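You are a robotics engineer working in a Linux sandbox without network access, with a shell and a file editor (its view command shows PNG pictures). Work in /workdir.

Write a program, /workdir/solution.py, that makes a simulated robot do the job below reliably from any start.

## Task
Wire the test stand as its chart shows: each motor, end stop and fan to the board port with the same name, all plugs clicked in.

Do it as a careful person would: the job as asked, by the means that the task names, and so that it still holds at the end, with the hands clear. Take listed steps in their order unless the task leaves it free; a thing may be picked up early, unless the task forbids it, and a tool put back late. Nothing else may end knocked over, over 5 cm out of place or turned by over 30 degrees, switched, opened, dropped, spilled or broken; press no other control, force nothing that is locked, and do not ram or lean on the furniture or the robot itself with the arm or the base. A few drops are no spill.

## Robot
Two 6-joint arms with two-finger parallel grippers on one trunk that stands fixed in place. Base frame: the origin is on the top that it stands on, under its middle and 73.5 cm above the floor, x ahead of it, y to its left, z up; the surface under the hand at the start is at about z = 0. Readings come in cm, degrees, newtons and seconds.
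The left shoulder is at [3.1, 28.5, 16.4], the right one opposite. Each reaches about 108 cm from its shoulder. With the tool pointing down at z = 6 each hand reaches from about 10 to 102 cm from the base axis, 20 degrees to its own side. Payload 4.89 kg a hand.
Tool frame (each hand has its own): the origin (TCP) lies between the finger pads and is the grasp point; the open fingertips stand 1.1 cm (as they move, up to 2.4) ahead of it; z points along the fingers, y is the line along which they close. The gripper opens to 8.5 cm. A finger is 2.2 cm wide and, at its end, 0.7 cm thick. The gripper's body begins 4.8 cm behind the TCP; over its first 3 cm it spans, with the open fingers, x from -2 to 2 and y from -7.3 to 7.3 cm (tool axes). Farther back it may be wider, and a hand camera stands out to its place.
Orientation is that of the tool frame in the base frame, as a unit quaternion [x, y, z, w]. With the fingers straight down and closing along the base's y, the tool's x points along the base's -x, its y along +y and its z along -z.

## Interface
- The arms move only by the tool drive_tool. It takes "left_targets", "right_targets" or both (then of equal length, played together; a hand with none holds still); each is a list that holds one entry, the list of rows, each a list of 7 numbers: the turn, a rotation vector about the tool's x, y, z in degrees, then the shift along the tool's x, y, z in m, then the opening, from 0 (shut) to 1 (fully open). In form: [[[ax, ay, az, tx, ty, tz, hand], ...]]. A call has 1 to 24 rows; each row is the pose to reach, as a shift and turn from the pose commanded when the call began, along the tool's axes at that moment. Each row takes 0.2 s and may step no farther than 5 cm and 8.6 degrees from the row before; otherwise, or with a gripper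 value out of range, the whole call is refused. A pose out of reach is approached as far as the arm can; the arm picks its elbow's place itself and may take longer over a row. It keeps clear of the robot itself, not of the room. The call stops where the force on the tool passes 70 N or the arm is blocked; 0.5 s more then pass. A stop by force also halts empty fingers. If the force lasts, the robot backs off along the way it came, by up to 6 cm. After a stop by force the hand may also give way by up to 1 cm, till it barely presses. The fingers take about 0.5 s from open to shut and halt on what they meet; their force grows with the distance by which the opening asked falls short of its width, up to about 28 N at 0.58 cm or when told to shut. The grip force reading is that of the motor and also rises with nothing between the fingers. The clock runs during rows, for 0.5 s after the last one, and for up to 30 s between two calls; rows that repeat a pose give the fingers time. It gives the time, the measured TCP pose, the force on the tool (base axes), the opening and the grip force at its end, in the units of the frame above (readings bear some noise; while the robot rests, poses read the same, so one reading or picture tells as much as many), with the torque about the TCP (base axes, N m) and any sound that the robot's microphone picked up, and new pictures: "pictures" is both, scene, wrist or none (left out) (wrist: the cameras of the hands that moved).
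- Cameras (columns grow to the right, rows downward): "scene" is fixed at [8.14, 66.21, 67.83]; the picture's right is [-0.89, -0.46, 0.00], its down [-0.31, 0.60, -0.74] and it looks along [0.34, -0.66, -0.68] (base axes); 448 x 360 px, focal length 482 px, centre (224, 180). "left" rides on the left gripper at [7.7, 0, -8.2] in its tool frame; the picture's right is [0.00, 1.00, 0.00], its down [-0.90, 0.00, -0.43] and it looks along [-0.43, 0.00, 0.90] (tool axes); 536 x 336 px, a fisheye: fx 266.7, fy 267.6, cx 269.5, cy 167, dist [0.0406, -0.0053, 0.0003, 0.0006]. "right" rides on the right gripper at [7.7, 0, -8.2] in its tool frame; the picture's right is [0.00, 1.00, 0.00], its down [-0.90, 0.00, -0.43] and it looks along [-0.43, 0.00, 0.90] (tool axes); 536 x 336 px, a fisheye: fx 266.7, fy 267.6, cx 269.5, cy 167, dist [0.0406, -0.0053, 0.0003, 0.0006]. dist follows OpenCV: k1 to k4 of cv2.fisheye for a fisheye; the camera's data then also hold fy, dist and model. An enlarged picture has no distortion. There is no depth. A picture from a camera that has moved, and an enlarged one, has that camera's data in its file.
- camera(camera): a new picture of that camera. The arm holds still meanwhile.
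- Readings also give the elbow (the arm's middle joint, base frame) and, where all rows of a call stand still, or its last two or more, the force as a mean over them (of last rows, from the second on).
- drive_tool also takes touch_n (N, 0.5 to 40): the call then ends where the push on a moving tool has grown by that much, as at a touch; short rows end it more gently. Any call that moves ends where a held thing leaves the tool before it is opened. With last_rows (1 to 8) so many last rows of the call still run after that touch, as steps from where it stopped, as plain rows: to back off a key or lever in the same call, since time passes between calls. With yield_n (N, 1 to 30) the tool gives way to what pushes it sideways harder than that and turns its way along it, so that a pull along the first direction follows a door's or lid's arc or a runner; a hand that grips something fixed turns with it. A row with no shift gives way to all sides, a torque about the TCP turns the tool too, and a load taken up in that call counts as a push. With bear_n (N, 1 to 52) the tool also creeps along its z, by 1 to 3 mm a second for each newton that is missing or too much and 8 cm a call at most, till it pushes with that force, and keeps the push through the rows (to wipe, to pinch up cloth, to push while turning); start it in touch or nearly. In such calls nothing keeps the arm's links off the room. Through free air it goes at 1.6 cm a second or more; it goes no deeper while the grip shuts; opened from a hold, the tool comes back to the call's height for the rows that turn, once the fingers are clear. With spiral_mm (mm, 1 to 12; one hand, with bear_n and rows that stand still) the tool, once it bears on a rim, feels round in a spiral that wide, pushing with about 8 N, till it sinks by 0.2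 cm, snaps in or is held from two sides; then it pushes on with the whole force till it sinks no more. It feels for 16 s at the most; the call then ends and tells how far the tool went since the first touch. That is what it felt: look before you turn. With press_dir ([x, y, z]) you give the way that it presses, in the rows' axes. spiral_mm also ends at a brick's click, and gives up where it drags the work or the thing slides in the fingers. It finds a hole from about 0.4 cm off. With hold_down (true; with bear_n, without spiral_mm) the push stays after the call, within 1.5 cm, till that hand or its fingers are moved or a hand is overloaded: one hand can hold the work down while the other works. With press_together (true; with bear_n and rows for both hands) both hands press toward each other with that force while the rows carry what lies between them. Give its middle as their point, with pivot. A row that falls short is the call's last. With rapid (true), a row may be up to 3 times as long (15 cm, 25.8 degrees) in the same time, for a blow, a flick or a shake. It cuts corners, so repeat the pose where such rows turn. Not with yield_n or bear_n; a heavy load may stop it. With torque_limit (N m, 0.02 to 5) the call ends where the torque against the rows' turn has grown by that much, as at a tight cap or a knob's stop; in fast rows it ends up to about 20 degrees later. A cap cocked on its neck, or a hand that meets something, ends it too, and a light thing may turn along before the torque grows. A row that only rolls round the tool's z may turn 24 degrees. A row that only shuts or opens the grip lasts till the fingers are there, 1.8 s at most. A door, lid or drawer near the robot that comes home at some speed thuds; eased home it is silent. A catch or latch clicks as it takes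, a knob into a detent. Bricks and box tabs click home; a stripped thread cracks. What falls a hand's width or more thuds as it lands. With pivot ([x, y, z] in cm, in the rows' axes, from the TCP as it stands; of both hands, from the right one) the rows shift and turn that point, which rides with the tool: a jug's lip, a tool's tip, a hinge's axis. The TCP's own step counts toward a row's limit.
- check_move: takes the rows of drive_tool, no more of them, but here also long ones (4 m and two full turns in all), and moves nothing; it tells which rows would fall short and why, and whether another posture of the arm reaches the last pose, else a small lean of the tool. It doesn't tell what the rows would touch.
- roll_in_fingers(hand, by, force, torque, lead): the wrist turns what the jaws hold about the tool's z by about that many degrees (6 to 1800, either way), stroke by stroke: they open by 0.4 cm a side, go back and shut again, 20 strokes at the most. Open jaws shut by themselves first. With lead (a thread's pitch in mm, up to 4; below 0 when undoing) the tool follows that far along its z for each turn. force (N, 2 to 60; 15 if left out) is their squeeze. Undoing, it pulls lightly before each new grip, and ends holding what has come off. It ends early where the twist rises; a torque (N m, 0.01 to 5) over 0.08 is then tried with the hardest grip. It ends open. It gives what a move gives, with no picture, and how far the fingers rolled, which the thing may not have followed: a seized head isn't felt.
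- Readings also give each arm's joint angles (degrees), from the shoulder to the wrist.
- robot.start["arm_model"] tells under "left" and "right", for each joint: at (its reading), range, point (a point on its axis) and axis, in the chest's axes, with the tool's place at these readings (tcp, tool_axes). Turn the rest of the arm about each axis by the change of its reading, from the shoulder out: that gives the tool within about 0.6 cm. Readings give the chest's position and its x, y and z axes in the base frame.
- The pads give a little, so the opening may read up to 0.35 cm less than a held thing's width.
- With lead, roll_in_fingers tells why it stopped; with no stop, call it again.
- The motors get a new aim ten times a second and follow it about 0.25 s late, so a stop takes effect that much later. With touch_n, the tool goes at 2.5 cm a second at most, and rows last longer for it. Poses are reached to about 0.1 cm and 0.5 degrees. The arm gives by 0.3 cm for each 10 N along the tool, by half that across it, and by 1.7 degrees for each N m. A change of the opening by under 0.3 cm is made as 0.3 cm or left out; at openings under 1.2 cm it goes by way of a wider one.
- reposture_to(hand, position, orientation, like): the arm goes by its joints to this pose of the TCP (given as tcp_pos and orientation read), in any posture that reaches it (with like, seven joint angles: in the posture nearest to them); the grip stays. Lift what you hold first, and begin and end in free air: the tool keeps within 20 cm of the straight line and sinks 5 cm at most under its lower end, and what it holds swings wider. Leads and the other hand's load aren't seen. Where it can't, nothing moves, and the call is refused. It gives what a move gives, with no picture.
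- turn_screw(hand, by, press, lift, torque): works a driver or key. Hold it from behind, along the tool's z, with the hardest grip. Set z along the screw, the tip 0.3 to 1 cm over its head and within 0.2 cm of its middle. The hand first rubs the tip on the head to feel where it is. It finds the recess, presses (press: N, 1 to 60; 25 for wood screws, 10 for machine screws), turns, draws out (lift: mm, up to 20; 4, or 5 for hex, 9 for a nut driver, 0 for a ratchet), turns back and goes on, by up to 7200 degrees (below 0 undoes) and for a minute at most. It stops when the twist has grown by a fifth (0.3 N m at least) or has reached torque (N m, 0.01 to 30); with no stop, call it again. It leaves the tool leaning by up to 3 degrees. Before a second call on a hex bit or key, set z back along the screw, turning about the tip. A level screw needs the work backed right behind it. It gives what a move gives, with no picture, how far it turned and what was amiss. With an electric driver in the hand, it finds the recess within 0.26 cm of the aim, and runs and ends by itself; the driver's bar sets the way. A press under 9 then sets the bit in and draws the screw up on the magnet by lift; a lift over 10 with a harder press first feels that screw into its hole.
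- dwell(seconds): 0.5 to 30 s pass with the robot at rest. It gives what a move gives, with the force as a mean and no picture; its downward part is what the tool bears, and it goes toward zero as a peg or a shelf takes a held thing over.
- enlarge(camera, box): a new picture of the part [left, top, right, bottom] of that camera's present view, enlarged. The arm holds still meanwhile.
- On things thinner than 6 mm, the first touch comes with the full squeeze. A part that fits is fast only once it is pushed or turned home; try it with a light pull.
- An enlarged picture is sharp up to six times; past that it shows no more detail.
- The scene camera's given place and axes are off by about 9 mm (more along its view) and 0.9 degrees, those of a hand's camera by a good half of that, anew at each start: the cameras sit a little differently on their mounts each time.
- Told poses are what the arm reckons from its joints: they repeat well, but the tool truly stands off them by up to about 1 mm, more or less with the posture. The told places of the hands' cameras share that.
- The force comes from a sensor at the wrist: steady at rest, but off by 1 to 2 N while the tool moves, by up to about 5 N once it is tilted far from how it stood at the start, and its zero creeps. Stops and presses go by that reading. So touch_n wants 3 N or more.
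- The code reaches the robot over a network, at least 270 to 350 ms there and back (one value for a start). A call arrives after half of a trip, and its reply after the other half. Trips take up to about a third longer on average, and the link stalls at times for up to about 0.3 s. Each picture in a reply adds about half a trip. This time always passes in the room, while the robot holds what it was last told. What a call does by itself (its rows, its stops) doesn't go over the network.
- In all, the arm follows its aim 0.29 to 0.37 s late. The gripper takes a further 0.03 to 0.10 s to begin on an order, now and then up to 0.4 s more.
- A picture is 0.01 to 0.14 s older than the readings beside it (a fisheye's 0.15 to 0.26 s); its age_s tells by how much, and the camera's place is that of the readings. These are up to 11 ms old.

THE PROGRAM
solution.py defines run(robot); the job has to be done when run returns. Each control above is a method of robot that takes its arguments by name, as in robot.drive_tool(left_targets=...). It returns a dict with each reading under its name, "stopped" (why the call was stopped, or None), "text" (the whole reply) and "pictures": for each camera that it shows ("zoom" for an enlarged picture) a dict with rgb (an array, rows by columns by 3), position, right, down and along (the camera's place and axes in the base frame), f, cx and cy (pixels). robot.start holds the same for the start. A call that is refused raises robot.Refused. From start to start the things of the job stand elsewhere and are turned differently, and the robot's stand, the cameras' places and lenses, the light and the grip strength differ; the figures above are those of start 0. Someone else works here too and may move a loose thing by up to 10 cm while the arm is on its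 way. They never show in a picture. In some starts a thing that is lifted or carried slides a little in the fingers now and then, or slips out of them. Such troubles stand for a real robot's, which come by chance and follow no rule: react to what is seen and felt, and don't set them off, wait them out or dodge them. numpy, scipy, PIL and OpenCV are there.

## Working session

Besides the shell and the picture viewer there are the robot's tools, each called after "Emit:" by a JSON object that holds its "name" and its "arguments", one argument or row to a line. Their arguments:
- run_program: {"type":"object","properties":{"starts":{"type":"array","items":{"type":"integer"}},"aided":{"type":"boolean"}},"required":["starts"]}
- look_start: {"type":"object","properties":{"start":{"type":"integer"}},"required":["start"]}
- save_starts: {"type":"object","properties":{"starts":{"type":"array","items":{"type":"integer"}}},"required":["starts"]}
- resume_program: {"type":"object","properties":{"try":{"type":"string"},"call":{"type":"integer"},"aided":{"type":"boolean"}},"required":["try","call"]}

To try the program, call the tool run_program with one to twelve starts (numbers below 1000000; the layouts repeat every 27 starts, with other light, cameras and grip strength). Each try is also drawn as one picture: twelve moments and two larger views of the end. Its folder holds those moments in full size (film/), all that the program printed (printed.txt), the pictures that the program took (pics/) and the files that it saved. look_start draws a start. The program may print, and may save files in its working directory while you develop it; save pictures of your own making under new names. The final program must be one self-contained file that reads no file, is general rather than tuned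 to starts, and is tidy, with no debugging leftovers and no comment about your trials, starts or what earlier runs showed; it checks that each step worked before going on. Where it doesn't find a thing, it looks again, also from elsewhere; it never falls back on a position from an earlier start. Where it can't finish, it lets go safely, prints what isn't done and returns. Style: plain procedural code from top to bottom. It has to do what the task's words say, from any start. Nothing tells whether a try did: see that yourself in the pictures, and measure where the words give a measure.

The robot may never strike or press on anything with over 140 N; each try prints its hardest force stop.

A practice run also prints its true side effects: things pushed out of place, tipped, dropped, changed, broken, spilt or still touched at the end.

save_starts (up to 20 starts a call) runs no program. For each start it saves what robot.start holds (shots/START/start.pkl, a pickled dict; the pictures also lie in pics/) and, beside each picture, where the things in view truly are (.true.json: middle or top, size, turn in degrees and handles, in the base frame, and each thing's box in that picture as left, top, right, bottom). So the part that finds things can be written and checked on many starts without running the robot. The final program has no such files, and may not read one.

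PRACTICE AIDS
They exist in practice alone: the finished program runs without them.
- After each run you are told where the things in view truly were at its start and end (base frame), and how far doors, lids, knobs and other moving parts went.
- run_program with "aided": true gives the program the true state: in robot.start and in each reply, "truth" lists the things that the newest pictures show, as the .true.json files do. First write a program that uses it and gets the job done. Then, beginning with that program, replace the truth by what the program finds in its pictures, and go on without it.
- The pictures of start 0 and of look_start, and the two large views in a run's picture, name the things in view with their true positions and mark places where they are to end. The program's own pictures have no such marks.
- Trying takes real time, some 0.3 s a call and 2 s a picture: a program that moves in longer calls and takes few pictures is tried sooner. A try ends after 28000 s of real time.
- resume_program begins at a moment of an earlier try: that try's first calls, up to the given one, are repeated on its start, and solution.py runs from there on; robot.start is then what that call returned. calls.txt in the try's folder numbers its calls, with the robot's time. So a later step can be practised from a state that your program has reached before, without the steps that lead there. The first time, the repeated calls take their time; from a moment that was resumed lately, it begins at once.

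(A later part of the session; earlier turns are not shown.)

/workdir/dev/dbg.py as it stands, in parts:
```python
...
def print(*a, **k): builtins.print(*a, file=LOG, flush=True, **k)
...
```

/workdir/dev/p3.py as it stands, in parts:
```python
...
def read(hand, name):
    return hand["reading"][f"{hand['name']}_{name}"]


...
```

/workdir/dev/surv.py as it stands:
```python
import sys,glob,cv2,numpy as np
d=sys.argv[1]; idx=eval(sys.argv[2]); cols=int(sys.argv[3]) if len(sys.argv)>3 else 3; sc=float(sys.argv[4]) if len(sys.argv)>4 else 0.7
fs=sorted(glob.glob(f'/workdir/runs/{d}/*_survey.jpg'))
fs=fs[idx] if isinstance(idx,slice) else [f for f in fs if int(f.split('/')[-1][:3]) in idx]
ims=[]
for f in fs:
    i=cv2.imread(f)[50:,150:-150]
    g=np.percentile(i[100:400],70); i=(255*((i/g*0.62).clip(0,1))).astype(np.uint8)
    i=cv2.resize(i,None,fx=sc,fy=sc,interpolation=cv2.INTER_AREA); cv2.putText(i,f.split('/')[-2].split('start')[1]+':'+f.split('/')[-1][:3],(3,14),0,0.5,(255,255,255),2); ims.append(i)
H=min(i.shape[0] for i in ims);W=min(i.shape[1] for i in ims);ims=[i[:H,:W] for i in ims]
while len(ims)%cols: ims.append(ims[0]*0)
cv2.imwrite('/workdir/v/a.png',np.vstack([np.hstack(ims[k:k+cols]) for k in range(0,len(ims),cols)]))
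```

Emit:
{"name": "run_program", "arguments": {
  "starts": [0,2,5,9,17,22]
}}

```text
start 0: the program ran to its end; ended at 1954 s after 1095 calls; force stops 0; side effects: none; picture: runs/015_start0/film.png
truly, at the start (base frame, cm): red fan lead middle [21.6, 14.7, 0.4]; red lead plug middle [30.6, 10.9, 0.6], turned -123.0 degrees; red lead plug middle [28.2, 8.0, 0.6], turned -124.0 degrees; yellow end stop lead middle [22.9, -19.2, 0.2]; yellow lead plug middle [32.8, -19.9, 0.6], turned -99.0 degrees; yellow lead plug middle [31.2, -23.0, 0.6], turned -101.0 degrees; black motor lead middle [25.6, 2.9, 0.2]; black lead plug middle [35.1, 4.3, 0.6], turned -93.0 degrees; black lead plug middle [34.9, 0.5, 0.6], turned -93.0 degrees; black motor lead middle [17.9, 25.9, 0.2]; black lead plug middle [27.4, 27.6, 0.6], turned -91.0 degrees; black lead plug middle [27.3, 23.8, 0.6], turned -91.0 degrees; black motor lead middle [29.6, -13.3, 0.4]; black lead plug middle [38.6, -11.1, 0.6], turned -84.0 degrees; black lead plug middle [39.0, -14.9, 0.6], turned -84.0 degrees; black motor lead middle [23.1, -27.8, 0.2]
truly, at the end (base frame, cm): red fan lead middle [35.5, 18.3, 1.8]; red lead plug middle [42.6, 28.4, 3.0], turned -89.0 degrees; red lead plug middle [42.5, 9.2, 2.9], turned 91.0 degrees; yellow end stop lead middle [34.2, -18.9, 2.0]; yellow lead plug middle [42.5, -10.0, 3.0], turned -90.0 degrees; yellow lead plug middle [42.6, -27.8, 3.0], turned -91.0 degrees; black motor lead middle [34.0, 7.0, 1.3]; black lead plug middle [42.6, 14.4, 3.0], turned -90.0 degrees; black lead plug middle [42.6, -0.4, 3.0], turned -91.0 degrees; black motor lead middle [37.8, 10.1, 1.7]; black lead plug middle [42.6, 19.2, 3.0],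 turned -89.0 degrees; black lead plug middle [42.6, 2.8, 3.0], turned -90.0 degrees; black motor lead middle [34.1, -9.9, 1.6]; black lead plug middle [42.6, -3.5, 3.0], turned -92.0 degrees; black lead plug middle [42.5, -18.3, 3.0], turned -92.0 degrees; black motor lead middle [36.7, -14.6, 2.2]

start 2: the program ran to its end; ended at 1839 s after 1047 calls; force stops 0; side effects: none; picture: runs/015_start2/film.png
truly, at the start (base frame, cm): red fan lead middle [23.4, 11.6, 0.2]; red lead plug middle [33.0, 12.4, 0.6], turned -97.0 degrees; red lead plug middle [32.5, 8.6, 0.6], turned -97.0 degrees; yellow end stop lead middle [21.8, -15.9, 0.2]; yellow lead plug middle [30.8, -19.1, 0.6], turned -121.0 degrees; yellow lead plug middle [28.8, -22.4, 0.6], turned -121.0 degrees; black motor lead middle [28.6, 0.8, 0.2]; black lead plug middle [37.9, 3.1, 0.6], turned -87.0 degrees; black lead plug middle [38.1, -0.7, 0.6], turned -87.0 degrees; black motor lead middle [24.7, 23.3, 0.3]; black lead plug middle [32.2, 29.5, 0.6], turned -61.0 degrees; black lead plug middle [33.8, 26.0, 0.6], turned -60.0 degrees; black motor lead middle [20.9, -6.6, 0.2]; black lead plug middle [29.7, -2.6, 0.6], turned -77.0 degrees; black lead plug middle [30.5, -6.3, 0.6], turned -77.0 degrees; black motor lead middle [24.5, -31.2, 0.2]
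truly, at the end (base frame, cm): red fan lead middle [34.6, 19.2, 1.8]; red lead plug middle [42.6, 28.4, 3.0], turned -89.0 degrees; red lead plug middle [42.6, 9.2, 3.0], turned -90.0 degrees; yellow end stop lead middle [34.5, -19.1, 1.3]; yellow lead plug middle [42.6, -10.0, 3.0], turned -89.0 degrees; yellow lead plug middle [42.6, -27.8, 3.0], turned -91.0 degrees; black motor lead middle [34.0, 7.0, 1.4]; black lead plug middle [42.6, 14.4, 3.0], turned -90.0 degrees; black lead plug middle [42.6, -0.4, 3.0], turned -91.0 degrees; black motor lead middle [34.3, 12.1, 1.6]; black lead plug middle [42.6, 19.2, 3.0], turned -89.0 degrees; black lead plug middle [42.6, 2.8, 3.0], turned -91.0 degrees; black motor lead middle [34.6, -10.4, 0.8]; black lead plug middle [42.6, -3.6, 2.9], turned -90.0 degrees; black lead plug middle [42.6, -18.4, 3.0], turned -90.0 degrees; black motor lead middle [37.2, -14.5, 1.6]

start 5: the program ran to its end; ended at 2870 s after 1605 calls; force stops 0; side effects: none; picture: runs/015_start5/film.png
truly, at the start (base frame, cm): red fan lead middle [20.3, 12.7, 0.2]; red lead plug middle [29.6, 10.5, 0.6], turned -115.0 degrees; red lead plug middle [28.0, 7.1, 0.6], turned -115.0 degrees; yellow end stop lead middle [27.3, -23.7, 0.2]; yellow lead plug middle [36.0, -20.3, 0.6], turned -73.0 degrees; yellow lead plug middle [37.1, -23.9, 0.6], turned -73.0 degrees; black motor lead middle [28.6, 0.3, 0.2]; black lead plug middle [37.8, 3.0, 0.6], turned -85.0 degrees; black lead plug middle [38.1, -0.7, 0.6], turned -85.0 degrees; black motor lead middle [25.3, 28.1, 0.2]; black lead plug middle [34.6, 30.5, 0.6], turned -86.0 degrees; black lead plug middle [34.8, 26.7, 0.6], turned -86.0 degrees; black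 motor lead middle [26.1, -13.5, 0.3]; black lead plug middle [34.8, -9.2, 0.6], turned -76.0 degrees; black lead plug middle [35.6, -13.0, 0.6], turned -76.0 degrees; black motor lead middle [20.6, -29.5, 0.2]
truly, at the end (base frame, cm): red fan lead middle [34.6, 18.6, 1.7]; red lead plug middle [42.5, 28.4, 3.0], turned -90.0 degrees; red lead plug middle [42.6, 9.2, 3.0], turned -91.0 degrees; yellow end stop lead middle [30.6, -25.8, 2.4]; yellow lead plug middle [27.3, -26.2, 1.1], turned 74.0 degrees; yellow lead plug middle [42.6, -27.8, 3.0], turned -88.0 degrees; black motor lead middle [33.9, 7.3, 1.5]; black lead plug middle [42.6, 14.4, 3.0], turned -90.0 degrees; black lead plug middle [42.6, -0.3, 3.0], turned -93.0 degrees; black motor lead middle [34.1, 10.9, 1.6]; black lead plug middle [42.5, 19.2, 3.0], turned -89.0 degrees; black lead plug middle [42.6, 2.8, 3.0], turned -90.0 degrees; black motor lead middle [33.9, -11.1, 1.4]; black lead plug middle [42.6, -3.6, 3.0], turned -88.0 degrees; black lead plug middle [42.6, -18.4, 3.0], turned -91.0 degrees; black motor lead middle [28.5, -23.6, 1.1]

start 9: the program ran to its end; ended at 1753 s after 979 calls; force stops 0; side effects: none; picture: runs/015_start9/film.png
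truly, at the start (base frame, cm): red fan lead middle [27.9, 11.9, 0.2]; red lead plug middle [36.4, 16.4, 0.6], turned -74.0 degrees; red lead plug middle [37.5, 12.7, 0.6], turned -74.0 degrees; yellow end stop lead middle [29.3, -25.2, 0.2]; yellow lead plug middle [37.5, -20.2, 0.6], turned -70.0 degrees; yellow lead plug middle [38.8, -23.8, 0.6], turned -70.0 degrees; black motor lead middle [23.4, 4.6, 0.2]; black lead plug middle [31.9, 9.6, 0.6], turned -70.0 degrees; black lead plug middle [32.7, 5.9, 0.6], turned -70.0 degrees; black motor lead middle [17.8, 27.7, 0.2]; black lead plug middle [26.8, 31.1, 0.6], turned -81.0 degrees; black lead plug middle [27.4, 27.3, 0.6], turned -81.0 degrees; black motor lead middle [20.4, -2.3, 0.2]; black lead plug middle [29.3, -0.2, 0.6], turned -86.0 degrees; black lead plug middle [30.2, -3.4, 0.6], turned -91.0 degrees; black motor lead middle [20.3, -26.9, 0.3]
truly, at the end (base frame, cm): red fan lead middle [34.7, 24.3, 1.5]; red lead plug middle [42.6, 33.4, 3.0], turned -90.0 degrees; red lead plug middle [42.6, 14.2, 3.0], turned -90.0 degrees; yellow end stop lead middle [34.4, -13.7, 1.6]; yellow lead plug middle [42.6, -5.0, 3.0], turned -91.0 degrees; yellow lead plug middle [42.6, -22.8, 3.0], turned -91.0 degrees; black motor lead middle [34.0, 12.0, 1.4]; black lead plug middle [42.6, 19.4, 3.0], turned -90.0 degrees; black lead plug middle [42.6, 4.6, 3.0], turned -91.0 degrees; black motor lead middle [35.2, 13.7, 1.7]; black lead plug middle [42.4, 24.1, 3.1], turned -85.0 degrees; black lead plug middle [29.3, 18.5, 0.9], turned 159.0 degrees; black motor lead middle [33.8, -6.1, 1.4]; black lead plug middle [42.5, 1.4, 3.0], turned -89.0 degrees; black lead plug middle [42.5, -13.4, 3.0],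 turned -91.0 degrees; black motor lead middle [34.1, -10.0, 1.5]

start 17: the program ran to its end; ended at 2820 s after 2080 calls; force stops 0; side effects: none; picture: runs/015_start17/film.png
truly, at the start (base frame, cm): red fan lead middle [18.3, 18.5, 0.2]; red lead plug middle [27.8, 16.8, 0.6], turned -112.0 degrees; red lead plug middle [26.4, 13.2, 0.6], turned -112.0 degrees; yellow end stop lead middle [23.2, -13.3, 0.2]; yellow lead plug middle [32.7, -14.8, 0.6], turned -111.0 degrees; yellow lead plug middle [31.3, -18.4, 0.6], turned -111.0 degrees; black motor lead middle [16.3, 9.5, 0.2]; black lead plug middle [25.5, 6.9, 0.6], turned -117.0 degrees; black lead plug middle [23.8, 3.5, 0.6], turned -117.0 degrees; black motor lead middle [15.8, 29.8, 0.2]; black lead plug middle [24.0, 34.9, 0.6], turned -70.0 degrees; black lead plug middle [25.3, 31.3, 0.6], turned -70.0 degrees; black motor lead middle [24.3, -3.7, 0.2]; black lead plug middle [33.3, -0.4, 0.6], turned -81.0 degrees; black lead plug middle [33.9, -4.1, 0.6], turned -81.0 degrees; black motor lead middle [12.6, -24.8, 0.2]
truly, at the end (base frame, cm): red fan lead middle [29.6, 23.6, 1.9]; red lead plug middle [37.6, 33.4, 3.0], turned -90.0 degrees; red lead plug middle [37.6, 14.2, 3.0], turned -90.0 degrees; yellow end stop lead middle [29.5, -14.5, 1.5]; yellow lead plug middle [37.6, -5.0, 3.0], turned -90.0 degrees; yellow lead plug middle [37.6, -22.8, 3.0], turned -91.0 degrees; black motor lead middle [17.7, 8.9, 0.3]; black lead plug middle [28.6, 12.8, 0.6], turned -88.0 degrees; black lead plug middle [24.6, 5.2, 0.6], turned -77.0 degrees; black motor lead middle [28.9, 12.6, 1.6]; black lead plug middle [37.5, 19.4, 3.0], turned -92.0 degrees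; black lead plug middle [37.6, 4.6, 3.0], turned -91.0 degrees; black motor lead middle [28.9, -6.2, 1.4]; black lead plug middle [37.6, 1.3, 3.0], turned -86.0 degrees; black lead plug middle [37.5, -13.4, 3.0], turned -89.0 degrees; black motor lead middle [29.3, -9.6, 1.6]

start 22: the program ran to its end; ended at 2886 s after 1594 calls; force stops 0; side effects: none; picture: runs/015_start22/film.png
truly, at the start (base frame, cm): red fan lead middle [26.5, -3.5, 0.2]; red lead plug middle [34.8, 1.4, 0.6], turned -70.0 degrees; red lead plug middle [36.1, -2.1, 0.6], turned -70.0 degrees; yellow end stop lead middle [21.7, -30.7, 0.4]; yellow lead plug middle [31.1, -32.2, 0.6], turned -108.0 degrees; yellow lead plug middle [30.3, -34.0, 0.6], turned -102.0 degrees; black motor lead middle [29.7, -9.3, 0.2]; black lead plug middle [38.8, -6.2, 0.6], turned -83.0 degrees; black lead plug middle [39.3, -10.0, 0.6], turned -83.0 degrees; black motor lead middle [15.9, 15.1, 0.2]; black lead plug middle [25.2, 17.7, 0.6], turned -86.0 degrees; black lead plug middle [25.5, 13.9, 0.6], turned -86.0 degrees; black motor lead middle [20.4, -16.9, 0.2]; black lead plug middle [29.5, -13.7, 0.6], turned -82.0 degrees; black lead plug middle [30.0, -17.5, 0.6], turned -82.0 degrees; black motor lead middle [24.5, -45.9, 0.2]
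truly, at the end (base frame, cm): red fan lead middle [34.6, 9.4, 1.8]; red lead plug middle [42.6, 18.4, 3.0], turned -89.0 degrees; red lead plug middle [42.6, -0.8, 3.0], turned -90.0 degrees; yellow end stop lead middle [34.4, -28.7, 1.6]; yellow lead plug middle [42.6, -20.0, 3.0], turned -89.0 degrees; yellow lead plug middle [42.6, -37.8, 3.0], turned -91.0 degrees; black motor lead middle [34.0, -3.3, 1.5]; black lead plug middle [42.6, 4.4, 3.0], turned -89.0 degrees; black lead plug middle [42.6, -10.4, 3.0], turned -90.0 degrees; black motor lead middle [32.4, 6.0, 1.2]; black lead plug middle [42.6, 9.2, 3.0], turned -90.0 degrees; black lead plug middle [32.0, 12.6, 1.0], turned 83.0 degrees; black motor lead middle [34.0, -21.2, 1.4]; black lead plug middle [42.6, -13.6, 3.0], turned -90.0 degrees; black lead plug middle [42.6, -28.4, 3.0], turned -91.0 degrees; black motor lead middle [34.2, -24.7, 1.5]
```

```bash
cd /workdir; for s in 0 2 5 9 17 22; do f=runs/015_start$s/log.txt; echo $s plug $(grep -c PLUG $f) drag $(grep -c DRAG $f) fail $(grep -c FAILED $f) $(tail -1 $f); done; grep -v "^   job" runs/015_start0/log.txt | cut -c1-170 | head -150
```

```text
0 plug 23 drag 27 fail 15 missing []
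2 plug 15 drag 37 fail 30 missing [-11.2, -30.4]
5 plug 32 drag 55 fail 49 missing [-4.8, -8.0, -30.4]
9 plug 19 drag 26 fail 10 missing []
17 plug 21 drag 52 fail 30 missing [8.0, 4.8, 21.2]
22 plug 48 drag 28 fail 39 missing [4.8, -30.4]
calibrate [43.2 -1.6  0.   0.5] [43.43 -2.11 -0.02 -0.08] [-0.08  0.42 -1.1 ] [0.55 0.03 0.7 ] 0.95
#1 t=32 b [-9 6 -4] [-9 3 -4] | b [-16 30 -2] [-16 26 2] | r [-13 13 -34] [-15 10 -34] | y [-13 20 2] [-15 25 12]
  DRAG [-18 12 -32] [-27 12 -7]
   pinch 0.27 z2.41
#2 t=61 b [-9 3 -4] [-9 7 -5] | b [-16 30 -2] [-16 26 2] | r [-23 9 -34] [-13 13 -32] | y [-14 20 4] [-15 25 5]
  DRAG [-17 16 -33] [-25 10 17]
   pinch 0.27 z2.39
   stop: stopped in row 2 (right hand): the force on the tool changed by as much as was asked; the  [-24.61   9.52   3.  ] [ 0.4 -0.1  1.3] 0.27
#3 t=88 b [-16 26 5] [-16 30 -2] | b [-9 3 -2] [-9 6 -2] | r [-23 7 -22] [-19 10 -2] | y [-15 25 10] [-14 20 4]
  PLUG black [-9 6 -2] 16.4
   pinch 1.41 z2.61
   push -0.05:-0 0.08:4 0.18:8 0.31:13 0.43:15 0.82:12!snap 0.82:1 [-0.9  0.4  0.1]
#7 t=144 b [-16 26 0] [-16 30 -3] | b [-5 4 -35] 16.4 | r [-23 7 -24] [-16 13 4] | y [-14 20 5] [-15 25 10]
  PLUG black [-5 4 -35] 1.6
   pinch 1.41 z2.68
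   push -0.04:0 0.11:4 0.23:9 0.26:15 0.44:17 0.86:12!snap 0.87:-1 [1.1 2.  1.9]
#11 t=194 b [-16 30 -2] [-16 26 6] | r [-16 11 -6] [-23 7 -26] | y [-14 20 4] [-15 25 10]
  DRAG [-19 12 -6] [-25 12 43]
   pinch 0.27 z2.39
#12 t=223 b [-16 30 -2] [-16 26 0] | r [-23 7 -34] [-20 12 16] | y [-15 25 10] [-14 20 5]
  PLUG black [-16 30 -2] 21.2
   pinch 1.41 z2.73
   push 0.01:1 0.14:4 0.21:9 0.36:12 0.50:16 0.50:22 0.86:18!snap 0.87:1 [-1.3  1.2  1.4]
#16 t=279 b 21.2 [-9 30 75] | r [-23 7 -38] [-19 12 6] | y [-12 18 5] [-10 22 -2]
  PLUG black [-9 30 75] 4.8
   pinch 1.41 z2.68
   push 0.02:0 0.18:4 0.24:8 0.31:12 0.66:10 0.90:9!snap 0.90:1 [-1.2  1.8  0.2]
#20 t=340 r [-18 11 3] [-23 7 -38] | y [-13 13 -12] [-11 13 -30]
  DRAG [-15 16 -30] [-21 20 -30]
   pinch 0.27 z2.41
#21 t=368 r [-19 12 0] [-23 7 -35] | y [-14 15 -25] [-15 18 -34]
  DRAG [-20 16 -18] [-23 18 -18]
   pinch 0.27 z2.44
#22 t=396 r [-23 7 -35] [-19 12 -2] | y [-17 16 -18] [-17 18 -25]
  DRAG [-25 19 -10] [-27 22 -10]
   pinch 0.27 z2.45
#23 t=425 r [-20 14 -7] [-24 9 -40] | y [-18 20 -33] [-19 19 -23]
  DRAG [-25 24 -29] [-28 25 -29]
   pinch 0.27 z2.41
#24 t=453 r [-24 9 -38] [-20 14 -6] | y [-20 22 -33] [-19 19 -22]
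  DRAG [-23 23 -28] [-23 26 -3]
   pinch 0.27 z2.43
#25 t=482 r [-20 14 -6] [-24 9 -38] | y [-20 26 -5] [-19 19 -22]
  PLUG yellow [-20 26 -5] 25.8
   pinch 1.41 z2.76
   push 0.03:-1 0.15:3 0.23:8 0.38:9 0.62:10 0.85:10!snap 0.89:2 [-1.6  1.1  0.2]
#29 t=535 r [-25 12 -86] [-19 12 -46] | y [-15 14 -63] 25.8
  PLUG yellow [-15 14 -63] 8.0
   pinch 1.41 z2.70
   push -0.05:0 0.19:3 0.25:6 0.38:10 0.61:12 0.69:15 0.91:16!snap 0.92:3 [-2.6  2.5 -0.3]
#33 t=592 r [-26 11 -112] [-19 7 -65]
  PLUG red [-19 7 -65] 30.4
   pinch 1.41 z2.74
   push 0.01:-0 0.12:2 0.24:6 0.35:11 0.45:14 0.71:14 0.91:16!snap 0.91:2 [-2.2  2.1 -0.2]
#37 t=659 r 30.4 [-24 22 -185]
  PLUG red [-24 22 -185] 11.2
   stop: None [-20.28  19.63  15.42] [ 0.9 -0.7  0.6] 2.62
   pinch 0.0 z15.42
   FAILED
#39 t=680 r 30.4 [-24 22 -185]
  PLUG red [-24 22 -185] 11.2
   stop: None [-20.2   19.58  15.5 ] [ 0.6 -0.4  0.5] 2.58
   pinch 0.0 z15.50
   FAILED
#41 t=702 r 30.4 [-24 22 -185]
  PLUG red [-24 22 -185] 11.2
   stop: None [-20.1   19.56  15.32] [ 0.3 -0.3  0.3] 2.62
   pinch 0.0 z15.32
   FAILED
#43 t=723 r [-24 22 -185] 30.4
  DRAG [-21 22 -11] [-21 25 -61]
   pinch 0.23 z2.45
#44 t=751 r 30.4 [-23 28 136]
  PLUG red [-23 28 136] 11.2
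   pinch 1.41 z2.69
   push 0.05:-0 0.20:4 0.29:9 0.40:13 0.53:18 0.77:16!snap 0.78:1 [-1.2  2.  -2.6]
calibrate [43.2 -1.6  0.   0.5] [43.39 -1.92 -0.08  0.22] [ 0.78  0.18 -0.25] [ 0.06 -1.08 -0.79] 0.93
#48 t=848 b [-12 -30 -18] [-11 -26 -18] | b [-5 -9 6] [-5 -13 6] | r [-11 -10 -35] [-13 -13 -32] | y [-12 -21 -10] [-11 -18 -8]
  DRAG [-16 -11 -31] [-28 -10 -6]
   pinch 0.27 z2.50
#49 t=881 b [-12 -30 -18] [-11 -26 -18] | b [-17 -13 -2] [-17 -7 8] | b [-19 -8 -140] [-6 12 141]? | r [-21 -8 -24] [-24 -11 -20] | y [-12 -21 -12] [-11 -18 -10]
  PLUG black [-17 -13 -2] -16.4
   pinch 1.41 z2.64
   push -0.03:-0 0.16:3 0.21:8 0.39:11 0.68:9!snap 0.68:-1 [ 1.19 -3.1  -0.6 ]
#53 t=936 b [-12 -30 -18] [-11 -26 -18] | b [-21 -5 105] -16.4 | r [-24 -11 -18] [-21 -8 -25] | y [-12 -21 -12] [-11 -18 -10]
  PLUG black [-21 -5 105] -1.6
   pinch 1.41 z2.69
   push 0.03:-0 0.21:-0 0.25:7 0.26:13 0.26:20 0.32:27 0.41:30 0.67:31 0.94:30 1.24:29 1.24:36 1.20:1 [-1.1  0.3  0.8]
   FAILED
#57 t=1020 b [-11 -26 -16] [-12 -30 -18] | b -16.4 [-21 -6 65] | r [-24 -11 -20] [-21 -8 -26] | y [-11 -18 -10] [-12 -22 -8]
  DRAG [-21 -14 -76] [-18 -15 -101]
   stop: stopped in row 2 (left hand): the force on the tool changed by as much as was asked; the c [-21.39 -13.58   2.76] [-0.2  0.5  1.6] 2.2
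   pinch 0.0 z2.76
   FAILED
#58 t=1043 b [-12 -30 -18] [-11 -26 -18] | b -16.4 [-21 -6 65] | r [-21 -8 -27] [-24 -11 -20] | y [-12 -23 -8] [-11 -18 -12]
  DRAG [-22 -11 -71] [-19 -12 -121]
   stop: stopped in row 1 (left hand): the force on the tool changed by as much as was asked; the c [-22.   -10.97   3.61] [0.3 0.3 1.1] 2.17
   pinch 0.0 z3.61
   FAILED
#59 t=1066 b [-11 -26 -18] [-12 -30 -18] | b [-21 -6 66] -16.4 | r [-21 -8 -26] [-24 -11 -22] | y [-12 -22 -8] [-11 -18 -12]
  DRAG [-21 -15 -74] [-19 -18 -99]
   stop: stopped in row 2 (left hand): the force on the tool changed by as much as was asked; the c [-20.83 -15.47   2.76] [-0.4  0.3  1.6] 2.2
   pinch 0.0 z2.76
   FAILED
#60 t=1089 b [-12 -30 -18] [-11 -26 -18] | b -16.4 [-21 -6 65] | r [-21 -8 -26] [-24 -11 -22] | y [-11 -18 -12] [-12 -23 -10]
  DRAG [-20 -17 -75] [-17 -19 -100]
   stop: stopped in row 2 (left hand): the force on the tool changed by as much as was asked; the c [-20.26 -17.36   2.73] [-0.2  0.4  2.3] 2.2
   pinch 0.0 z2.73
   FAILED
#61 t=1108 b [-12 -30 -18] [-11 -26 -18] | b -16.4 [-21 -6 65] | r [-24 -11 -22] [-21 -8 -26] | y [-11 -18 -12] [-12 -22 -8]
  DRAG [-22 -9 83] [-22 -3 33]
   stop: stopped in row 1 (left hand): the force on the tool changed by as much as was asked; the c [-22.48  -8.65   3.61] [-1.1 -0.2  1.4] 2.24
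   pinch 0.0 z3.61
   FAILED
#62 t=1128 b [-12 -30 -18] [-11 -26 -17] | b -16.4 [-21 -6 65] | r [-24 -11 -20] [-21 -8 -26] | y [-12 -22 -10] [-11 -18 -14]
  DRAG [-20 -19 -60] [-15 -19 -85]
   stop: stopped in row 2 (left hand): the force on the tool changed by as much as was asked; the c [-19.57 -19.24   2.73] [-0.4  0.1  2.3] 2.2
   pinch 0.0 z2.73
   FAILED
#63 t=1151 b [-12 -30 -18] [-11 -26 -17] | b -16.4 [-21 -6 65] | r [-21 -8 -27] [-24 -11 -20] | y [-12 -23 -8] [-11 -18 -12]
  DRAG [-21 -14 -75] [-18 -14 -100]
   stop: stopped in row 2 (left hand): the force on the tool changed by as much as was asked; the c [-21.25 -13.9    2.73] [-0.6  0.4  1.8] 2.24
   pinch 0.0 z2.73
   FAILED
#64 t=1174 b [-11 -26 -18] [-12 -30 -18] | b -16.4 [-21 -6 65] | r [-21 -8 -26] [-24 -11 -22] | y [-12 -22 -10] [-11 -18 -12]
  DRAG [-22 -12 -75] [-19 -13 -125]
   stop: stopped in row 1 (left hand): the force on the tool changed by as much as was asked; the c [-21.73 -11.54   3.61] [-0.4  0.3  1.6] 2.24
   pinch 0.0 z3.61
   FAILED
#65 t=1193 b [-12 -30 -18] [-11 -26 -18] | b -16.4 [-21 -6 65] | r [-21 -8 -26] [-24 -11 -20] | y [-11 -18 -12] [-12 -22 -10]
  PLUG black [-21 -6 65] -1.6
   pinch 1.41 z2.65
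   push 0.03:0 0.31:0 0.31:7 0.31:14 0.32:20 0.33:27 0.44:32 0.37:0 [-0.  -0.1 -0.2]
   FAILED
#69 t=1263 b [-12 -30 -18] [-11 -26 -18] | b -16.4 [-21 -6 52] | r [-21 -8 -27] [-24 -11 -23] | y [-11 -21 4] [-12 -23 0]
  DRAG [-21 -16 -74] [-18 -17 -99]
   stop: stopped in row 2 (left hand): the force on the tool changed by as much as was asked; the c [-21.01 -15.94   2.41] [-0.4 -0.2  0.3] 2.24
   pinch 0.23 z2.42
#70 t=1294 b [-12 -30 -18] [-11 -26 -16] | b [-15 -7 28] -16.4 | r [-24 -11 -20] [-21 -8 -26] | y [-10 -24 -5] [-12 -25 -5]
  PLUG black [-15 -7 28] -1.6
   pinch 1.41 z2.66
   push 0.00:0 0.22:3 0.24:7 0.42:9 0.67:10 0.89:11!snap 0.89:1 [-1.1 -0.5 -0.5]
#74 t=1349 b [-11 -26 -16] [-12 -30 -18] | r [-21 -8 -25] [-24 -11 -20] | y [-10 -24 -4] [-11 -25 -5]
  PLUG black [-12 -30 -18] -21.2
   pinch 1.41 z2.69
   push 0.05:2 0.13:4 0.20:9 0.35:11 0.59:11 0.82:12!snap 0.82:3 [-2.7  -1.29 -0.8 ]
#78 t=1404 b -21.2 [-13 -29 -94] | r [-24 -11 -20] [-21 -8 -27] | y [-10 -23 -27] [-11 -25 -18]
  PLUG black [-13 -29 -94] -4.8
   pinch 1.41 z2.63
   push 0.02:1 0.21:4 0.25:9 0.42:13 0.52:18 0.69:19 0.70:26 0.92:26!snap 0.92:-0 [ 0.29 -2.3  -1.2 ]
```

```bash
cd /workdir; python3 dev/surv.py 015_start0 '[1,2,3,7,11,12,16,20,21,24,25,29,33,37,48,49,53,57,69,70]' 5 0.5
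```

```text
(no output)
```

View /workdir/v/a.png

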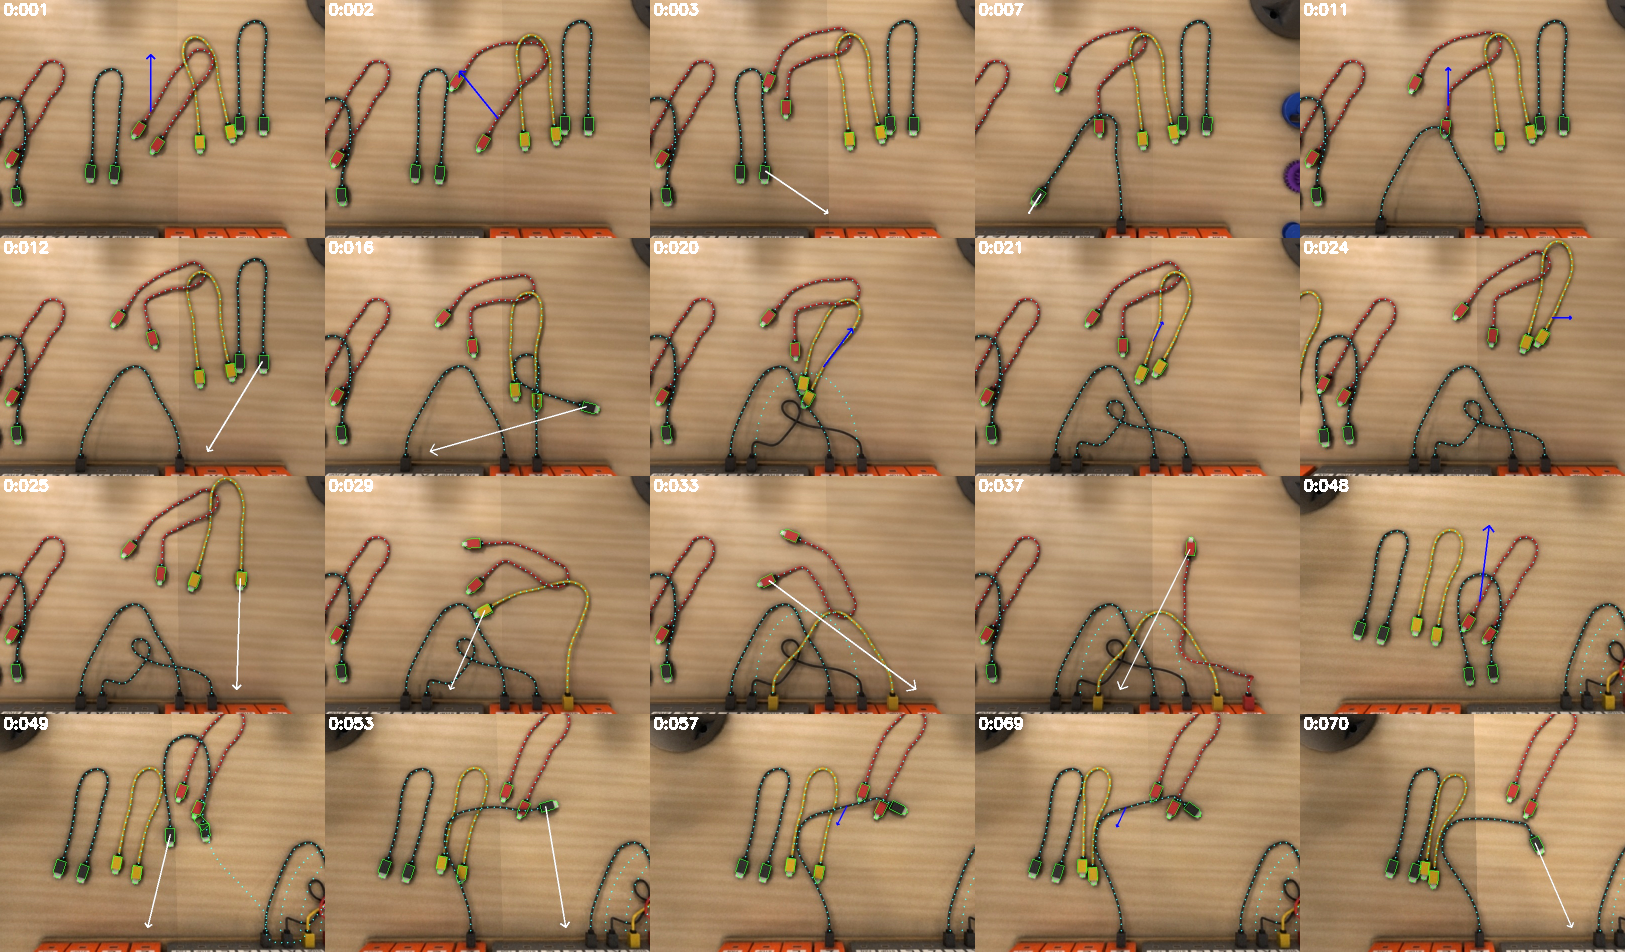

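```bash
cd /workdir; cat > dev/lg.py <<'E'
import sys,re
d=sys.argv[1]; lo=int(sys.argv[2]) if len(sys.argv)>2 else 0; hi=int(sys.argv[3]) if len(sys.argv)>3 else 9999
full=len(sys.argv)>4
t=open(f'/workdir/runs/{d}/log.txt').read()
for blk in re.split(r'\n(?=#|calibrate|missing|Traceback)',t):
    m=re.match(r'#(\d+)',blk)
    if not m:
        if lo==0: print(blk[:400].strip())
        continue
    n=int(m.group(1))
    if not lo<=n<=hi: continue
    out=[f'#{n}']
    ls=blk.split('\n')
    if full: out=[ls[0]]
    for l in ls[1:]:
        l=l.strip()
        if l.startswith('job'):
            if full or 'FAILED' in blk: out.append(l[4:])
        elif l.startswith('PLUG'): out.append('P'+l[5]+l[l.index(' ',5):])
        elif l.startswith('DRAG'): out.append('D'+l[4:])
        elif l.startswith('stop'):
            k='touch' if 'force on the tool changed' in l else 'short' if 'None' in l else l[5:60]
            v=re.findall(r'\[([^\]]*)\]',l)
            if 'FAILED' in blk or full: out.append(k+'@'+','.join(f'{float(x):.1f}' for x in v[-2].split()))
        elif l.startswith('pinch'): out.append('w'+l.split()[1])
        elif l.startswith('push'):
            p=l.split('[')[0].split()[1:]
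            out.append(' '.join(p[-2:-1]) if 'snap' in l and not full else ' '.join(p))
        elif l=='FAILED': out.append('XX')
        else: out.append(l)
    print(' '.join(out))
E
python3 dev/lg.py 015_start2 | cut -c1-150;
```

```text
calibrate [43.35 -1.9   0.    0.5 ] [43.5  -2.07  0.04 -0.17] [-0.32 -0.33  0.35] [-0.43  0.29  1.06] 0.95
#1 D [-14 11 -6] [-26 11 -6] w0.28
#2 Pb [-6 5 2] 16.4 w1.4 0.82:13!snap
#6 Pb [-6 2 -42] 1.6 w1.4 0.90:10!snap
#10 Pb [-10 28 30] 4.8 w1.4 0.85:10!snap
#14 Pb [-10 27 76] 21.2 w1.4 0.79:14!snap
#18 D [-14 19 -85] [-13 30 -35] w0.28
#19 D [-13 22 -45] [-15 25 -20] w0.28
#20 D [-13 25 -23] [-16 25 -23] w0.28
#21 Py [-13 23 -33] 8.0 w1.4 0.92:9!snap
#25 Py [-10 23 45] 25.8 w1.4 0.77:14!snap
#29 D [-19 17 -30] [-22 17 -30] w0.28
#30 Pr [-19 15 -30] 30.4 w1.4 0.78:14!snap
#34 Pr [-21 14 -106] 11.2 w1.4 0.87:12!snap
calibrate [43.35 -1.9   0.    0.5 ] [43.54 -1.9  -0.    0.4 ] [-0.06 -0.33  0.99] [-0.18 -0.31 -0.25] 0.92
#38 D [-10 -12 25] [-28 -20 25] w0.28
#39 -1.6 0.0:[-13 -4]>-16.4 1.5:[-14 -1]>-1.6 0.0:[-10 -30]>-1.6 0.0:[-11 -34]>-16.4 D [-15 -25 59] [-19 -36 9] w0.19 XX
#40 -1.6 0.0:[-13 -4]>-16.4 1.5:[-14 -1]>-1.6 0.0:[-11 -34]>-16.4 0.0:[-10 -30]>-1.6 D [-14 -24 61] [-33 -25 36] w0.19 XX
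#41 -1.6 0.0:[-13 -5]>-16.4 1.5:[-14 -1]>-1.6 0.0:[-11 -34]>-16.4 0.0:[-10 -30]>-1.6 D [-13 -24 62] [-33 -25 37] touch@-13.4,-23.9,2.4 w0.15 XX
#42 -1.6 0.0:[-13 -4]>-16.4 1.5:[-14 -1]>-1.6 0.0:[-11 -34]>-16.4 0.0:[-10 -30]>-1.6 D [-14 -26 -120] [-20 -36 -170] w0.15 XX
#43 Pb [-13 -4 14] -16.4 w1.4 0.89:18!snap
#47 Pb [-13 -1 77] -1.6 w1.4 0.95:10!snap
#51 D [-15 -15 -31] [-26 -6 -31] w0.28
#52 Pb [-11 -34 -17] -21.2 w1.4 0.73:10!snap
#56 -4.8 8.0:[-5 -29]>-4.8 D [-10 -24 -32] [-13 -25 -7] touch@-9.5,-23.6,2.8 w0.0 XX
#57 D [-13 -22 -20] [-16 -23 -20] w0.28
#58 Pb [-5 -27 -32] -4.8 w1.4 0.86:12!snap
#62 Py [-23 -15 -25] -25.8 w1.4 0.84:12!snap
#66 -8.0 0.0:[-21 -11]>-8.0 Py [-21 -11 108] -8.0 w1.4 -0.14:9 -0.08:13 0.00:18 -0.13:4 XX
#70 Py [-21 -11 66] -8.0 w1.4 0.91:19!snap
#74 -11.2 9.2:[-9 -6]>-11.2 16.5:[-1 -15]>-30.4 D [-9 -9 -84] [-19 -3 -134] w0.19 XX
#75 -11.2 8.0:[-9 -6]>-11.2 12.5:[-2 -14]>-30.4 D [-9 -9 -88] [-23 -12 -138] touch@-9.2,-9.0,2.7 w0.0 XX
#76 -11.2 4.5:[-2 -14]>-30.4 8.0:[-9 -6]>-11.2 D [-5 -13 -16] [-22 -21 -16] touch@-5.4,-13.2,3.3 w0.0 XX
#77 -11.2 5.7:[-3 -14]>-30.4 12.0:[-9 -6]>-11.2 D [-7 -12 -54] [-19 -23 -54] touch@-7.4,-12.3,3.1 w0.0 XX
#78 -11.2 5.7:[-2 -14]>-30.4 12.0:[-9 -4]>-11.2 D [-8 -4 38] [-21 6 38] touch@-7.4,-4.1,3.2 w0.0 XX
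#79 -11.2 4.5:[-3 -14]>-30.4 8.0:[-10 -6]>-11.2 D [-8 -11 -72] [-22 0 -72] touch@-7.9,-11.0,3.2 w0.0 XX
#80 -11.2 4.5:[-3 -14]>-30.4 8.0:[-10 -6]>-11.2 D [-8 -8 85] [-22 3 85] touch@-8.4,-7.5,3.9 w0.0 XX
#81 -11.2 4.5:[-3 -14]>-30.4 8.0:[-10 -6]>-11.2 D [-8 -6 74] [-22 5 74] touch@-8.1,-5.8,3.8 w0.0 XX
#82 -11.2 4.5:[-3 -14]>-30.4 8.0:[-10 -6]>-11.2 D [-6 -13 -12] [-23 -21 -12] touch@-6.0,-13.4,3.1 w0.0 XX
#83 -11.2 4.5:[-3 -14]>-30.4 8.0:[-10 -6]>-11.2 D [-6 -4 -29] [-19 6 -29] touch@-5.6,-4.1,2.7 w0.0 XX
#84 -11.2 5.7:[-3 -14]>-30.4 12.6:[-9 -5]>-11.2 D [-8 -13 -45] [-21 -23 -45] touch@-7.7,-12.6,3.1 w0.0 XX
#85 -11.2 4.5:[-3 -14]>-30.4 8.0:[-10 -6]>-11.2 D [-7 -4 36] [-21 6 36] touch@-7.2,-4.3,2.8 w0.0 XX
#86 -11.2 4.5:[-3 -14]>-30.4 8.0:[-10 -6]>-11.2 D [-9 -11 -81] [-22 -2 -106] touch@-8.5,-10.7,3.1 w0.0 XX
#87 -11.2 4.5:[-3 -14]>-30.4 8.0:[-10 -6]>-11.2 D [-6 -13 -10] [-18 -24 -10] touch@-6.3,-13.4,3.1 w0.0 XX
#88 -11.2 4.5:[-3 -14]>-30.4 8.6:[-10 -6]>-11.2 D [-8 -7 78] [-22 3 78] touch@-8.4,-7.3,3.8 w0.0 XX
#89 -11.2 4.5:[-3 -14]>-30.4 8.0:[-10 -6]>-11.2 D [-8 -13 -44] [-20 -23 -44] touch@-7.8,-12.7,3.1 w0.0 XX
#90 -11.2 4.5:[-3 -14]>-30.4 8.0:[-10 -6]>-11.2 D [-8 -6 72] [-22 5 72] touch@-8.3,-5.7,3.8 w0.0 XX
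#91 -11.2 4.5:[-3 -14]>-30.4 8.6:[-10 -6]>-11.2 D [-9 -11 -80] [-22 -2 -105] touch@-8.6,-10.8,3.1 w0.0 XX
#92 -11.2 4.5:[-3 -14]>-30.4 9.2:[-10 -6]>-11.2 D [-5 -3 -24] [-19 7 -24] touch@-5.2,-3.5,2.9 w0.0 XX
#93 -11.2 4.5:[-2 -14]>-30.4 9.2:[-9 -5]>-11.2 D [-8 -7 77] [-21 3 77] touch@-7.9,-7.4,3.8 w0.0 XX
#94 -11.2 4.5:[-2 -14]>-30.4 9.2:[-9 -5]>-11.2 D [-8 -9 86] [-22 1 86] touch@-8.3,-9.2,2.7 w0.0 XX
#95 -11.2 4.5:[-3 -14]>-30.4 8.6:[-10 -5]>-11.2 D [-6 -4 5] [-19 6 5] touch@-5.6,-4.1,2.7 w0.0 XX
#96 -11.2 4.5:[-2 -14]>-30.4 8.6:[-10 -5]>-11.2 D [-6 -14 -9] [-22 -20 -9] touch@-5.6,-13.7,3.1 w0.0 XX
#97 -11.2 4.5:[-3 -14]>-30.4 8.0:[-10 -5]>-11.2 D [-8 -7 80] [-22 3 80] touch@-8.3,-7.4,3.9 w0.0 XX
missing [-11.2, -30.4]
```

```bash
cd /workdir; python3 dev/lg.py 015_start9 | cut -c1-170;
```

```text
calibrate [43.65  3.35  0.    0.5 ] [43.45  2.94  0.02 -0.23] [-0.15 -0.35 -0.17] [ 0.1  -0.19  0.73] 0.96
#1 D [-10 12 15] [-27 12 -10] w0.29
#2 Pb [-12 7 18] 16.4 w1.41 0.83:11!snap
#6 Pb [-10 3 -40] 1.6 w1.41 0.88:17!snap
#10 D [-10 22 1] [-30 16 1] w0.29
#11 Pb [-17 28 8] 21.2 w1.41 0.92:17!snap
#15 D [-10 19 28] [-15 16 28] w0.29
#16 4.8 0.0:[-4 20]>4.8 Pb [-4 20 16] 4.8 w1.41 touch@-4.6,19.8,4.7 touch@-4.5,19.7,4.8 XX
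#18 D [-9 16 32] [-14 16 32] w0.29
#19 D [-13 15 -2] [-16 16 -2] w0.29
#20 D [-11 16 2] [-14 16 27] w0.29
#21 4.8 0.6:[-3 19]>4.8 Pb [-3 19 13] 4.8 touch@-4.1,19.1,4.8 w0.0 XX
#23 D [-11 17 22] [-14 17 22] w0.29
#24 4.8 3.2:[-4 20]>4.8 D [-15 16 6] [-18 17 6] touch@-14.5,15.8,2.4 w0.19 XX
#25 4.8 3.2:[-4 20]>4.8 D [-7 18 25] [-10 18 25] touch@-6.9,18.4,2.7 w0.0 XX
#26 D [-13 15 21] [-16 15 21] w0.24
#27 Pb [-4 19 18] 4.8 w1.41 0.73:11!snap heard pop
#31 8.0 1.2:[-24 20]>8.0 4.0:[-59 20]>25.8 D [-15 10 84] [-26 1 59] touch@-15.4,10.0,2.7 w0.0 XX
#32 8.0 1.2:[-24 20]>8.0 4.0:[-59 20]>25.8 D [-16 9 -87] [-28 -1 -112] touch@-15.6,9.3,2.8 w0.0 XX
#33 Py [-24 20 -25] 8.0 w1.41 0.87:12!snap
#37 8.0 2.0:[-24 12]>25.8 D [-19 8 -28] [-19 0 -78] w0.19 XX
#38 D [-18 8 -29] [-18 0 -79] w0.24
#39 8.0 2.0:[-21 -4]>25.8 D [-8 1 65] [-5 -1 15] w0.16 XX
#40 8.0 2.0:[-21 -4]>25.8 D [-18 -5 -4] [-18 -2 -54] touch@-17.7,-5.1,2.8 w0.0 XX
#41 Py [-21 -4 165] 25.8 w1.41 0.79:16!snap
#45 D [-19 10 44] [-22 10 19] w0.29
#46 D [-23 13 16] [-26 13 16] w0.29
#47 Pr [-22 14 15] 30.4 w1.41 0.83:19!snap
#51 Pr [-20 15 -102] 11.2 w1.41 0.84:19!snap
calibrate [43.65  3.35  0.    0.5 ] [43.46  3.04 -0.03  0.11] [-0.15 -0.15  0.83] [ 0.03 -0.69 -0.7 ] 0.98
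#55 D [-10 -11 22] [-28 -12 22] w0.29
#56 Pb [-13 -6 2] -16.4 w1.41 0.74:10!snap
#60 Pb [-13 -3 46] -1.6 w1.41 0.83:16!snap
#64 -4.8 0.0:[-14 -28]>-21.2 0.0:[-15 -25]>-4.8 Pb [-14 -28 22] -21.2 touch@-14.7,-28.7,2.9 w0.0 XX
#66 Pb [-15 -25 20] -4.8 w1.41 0.76:9!snap
#70 D [-15 -24 -73] [-16 -21 -23] w0.24
#71 Pb [-15 -23 -65] -21.2 w1.41 0.73:10!snap
#75 D [-19 -16 31] [-26 -16 31] w0.29
#76 Py [-6 -23 18] -8.0 w1.41 0.90:17!snap
#80 Py [-6 -24 -52] -25.8 w1.41 0.78:13!snap
#84 D [-26 -16 30] [-26 -13 30] w0.29
#85 D [-29 -14 35] [-32 -16 35] w0.29
#86 D [-30 -16 32] [-30 -19 32] w0.29
#87 D [-28 -17 28] [-28 -20 28] w0.24
#88 Pr [-25 -18 17] -30.4 w1.41 0.78:12!snap
#92 D [-22 -19 -62] [-22 -22 -112] w0.29
#93 Pr [-23 -19 106] -11.2 w1.41 0.88:19!snap
missing []
```

```bash
cd /workdir; python3 dev/surv.py 015_start2 '[38,39,43,47,51,52,56,58,62,66,70,74]' 6 0.42; cp v/a.png v/b.png;  python3 dev/surv.py 015_start9 '[1,10,11,15,16,18,23,27,31,33,37,41]' 6 0.42; python3 -c "
import cv2,numpy as np
cv2.imwrite('v/a.png',np.vstack([cv2.imread('v/b.png'),cv2.imread('v/a.png')]))"
```

```text
(no output)
```

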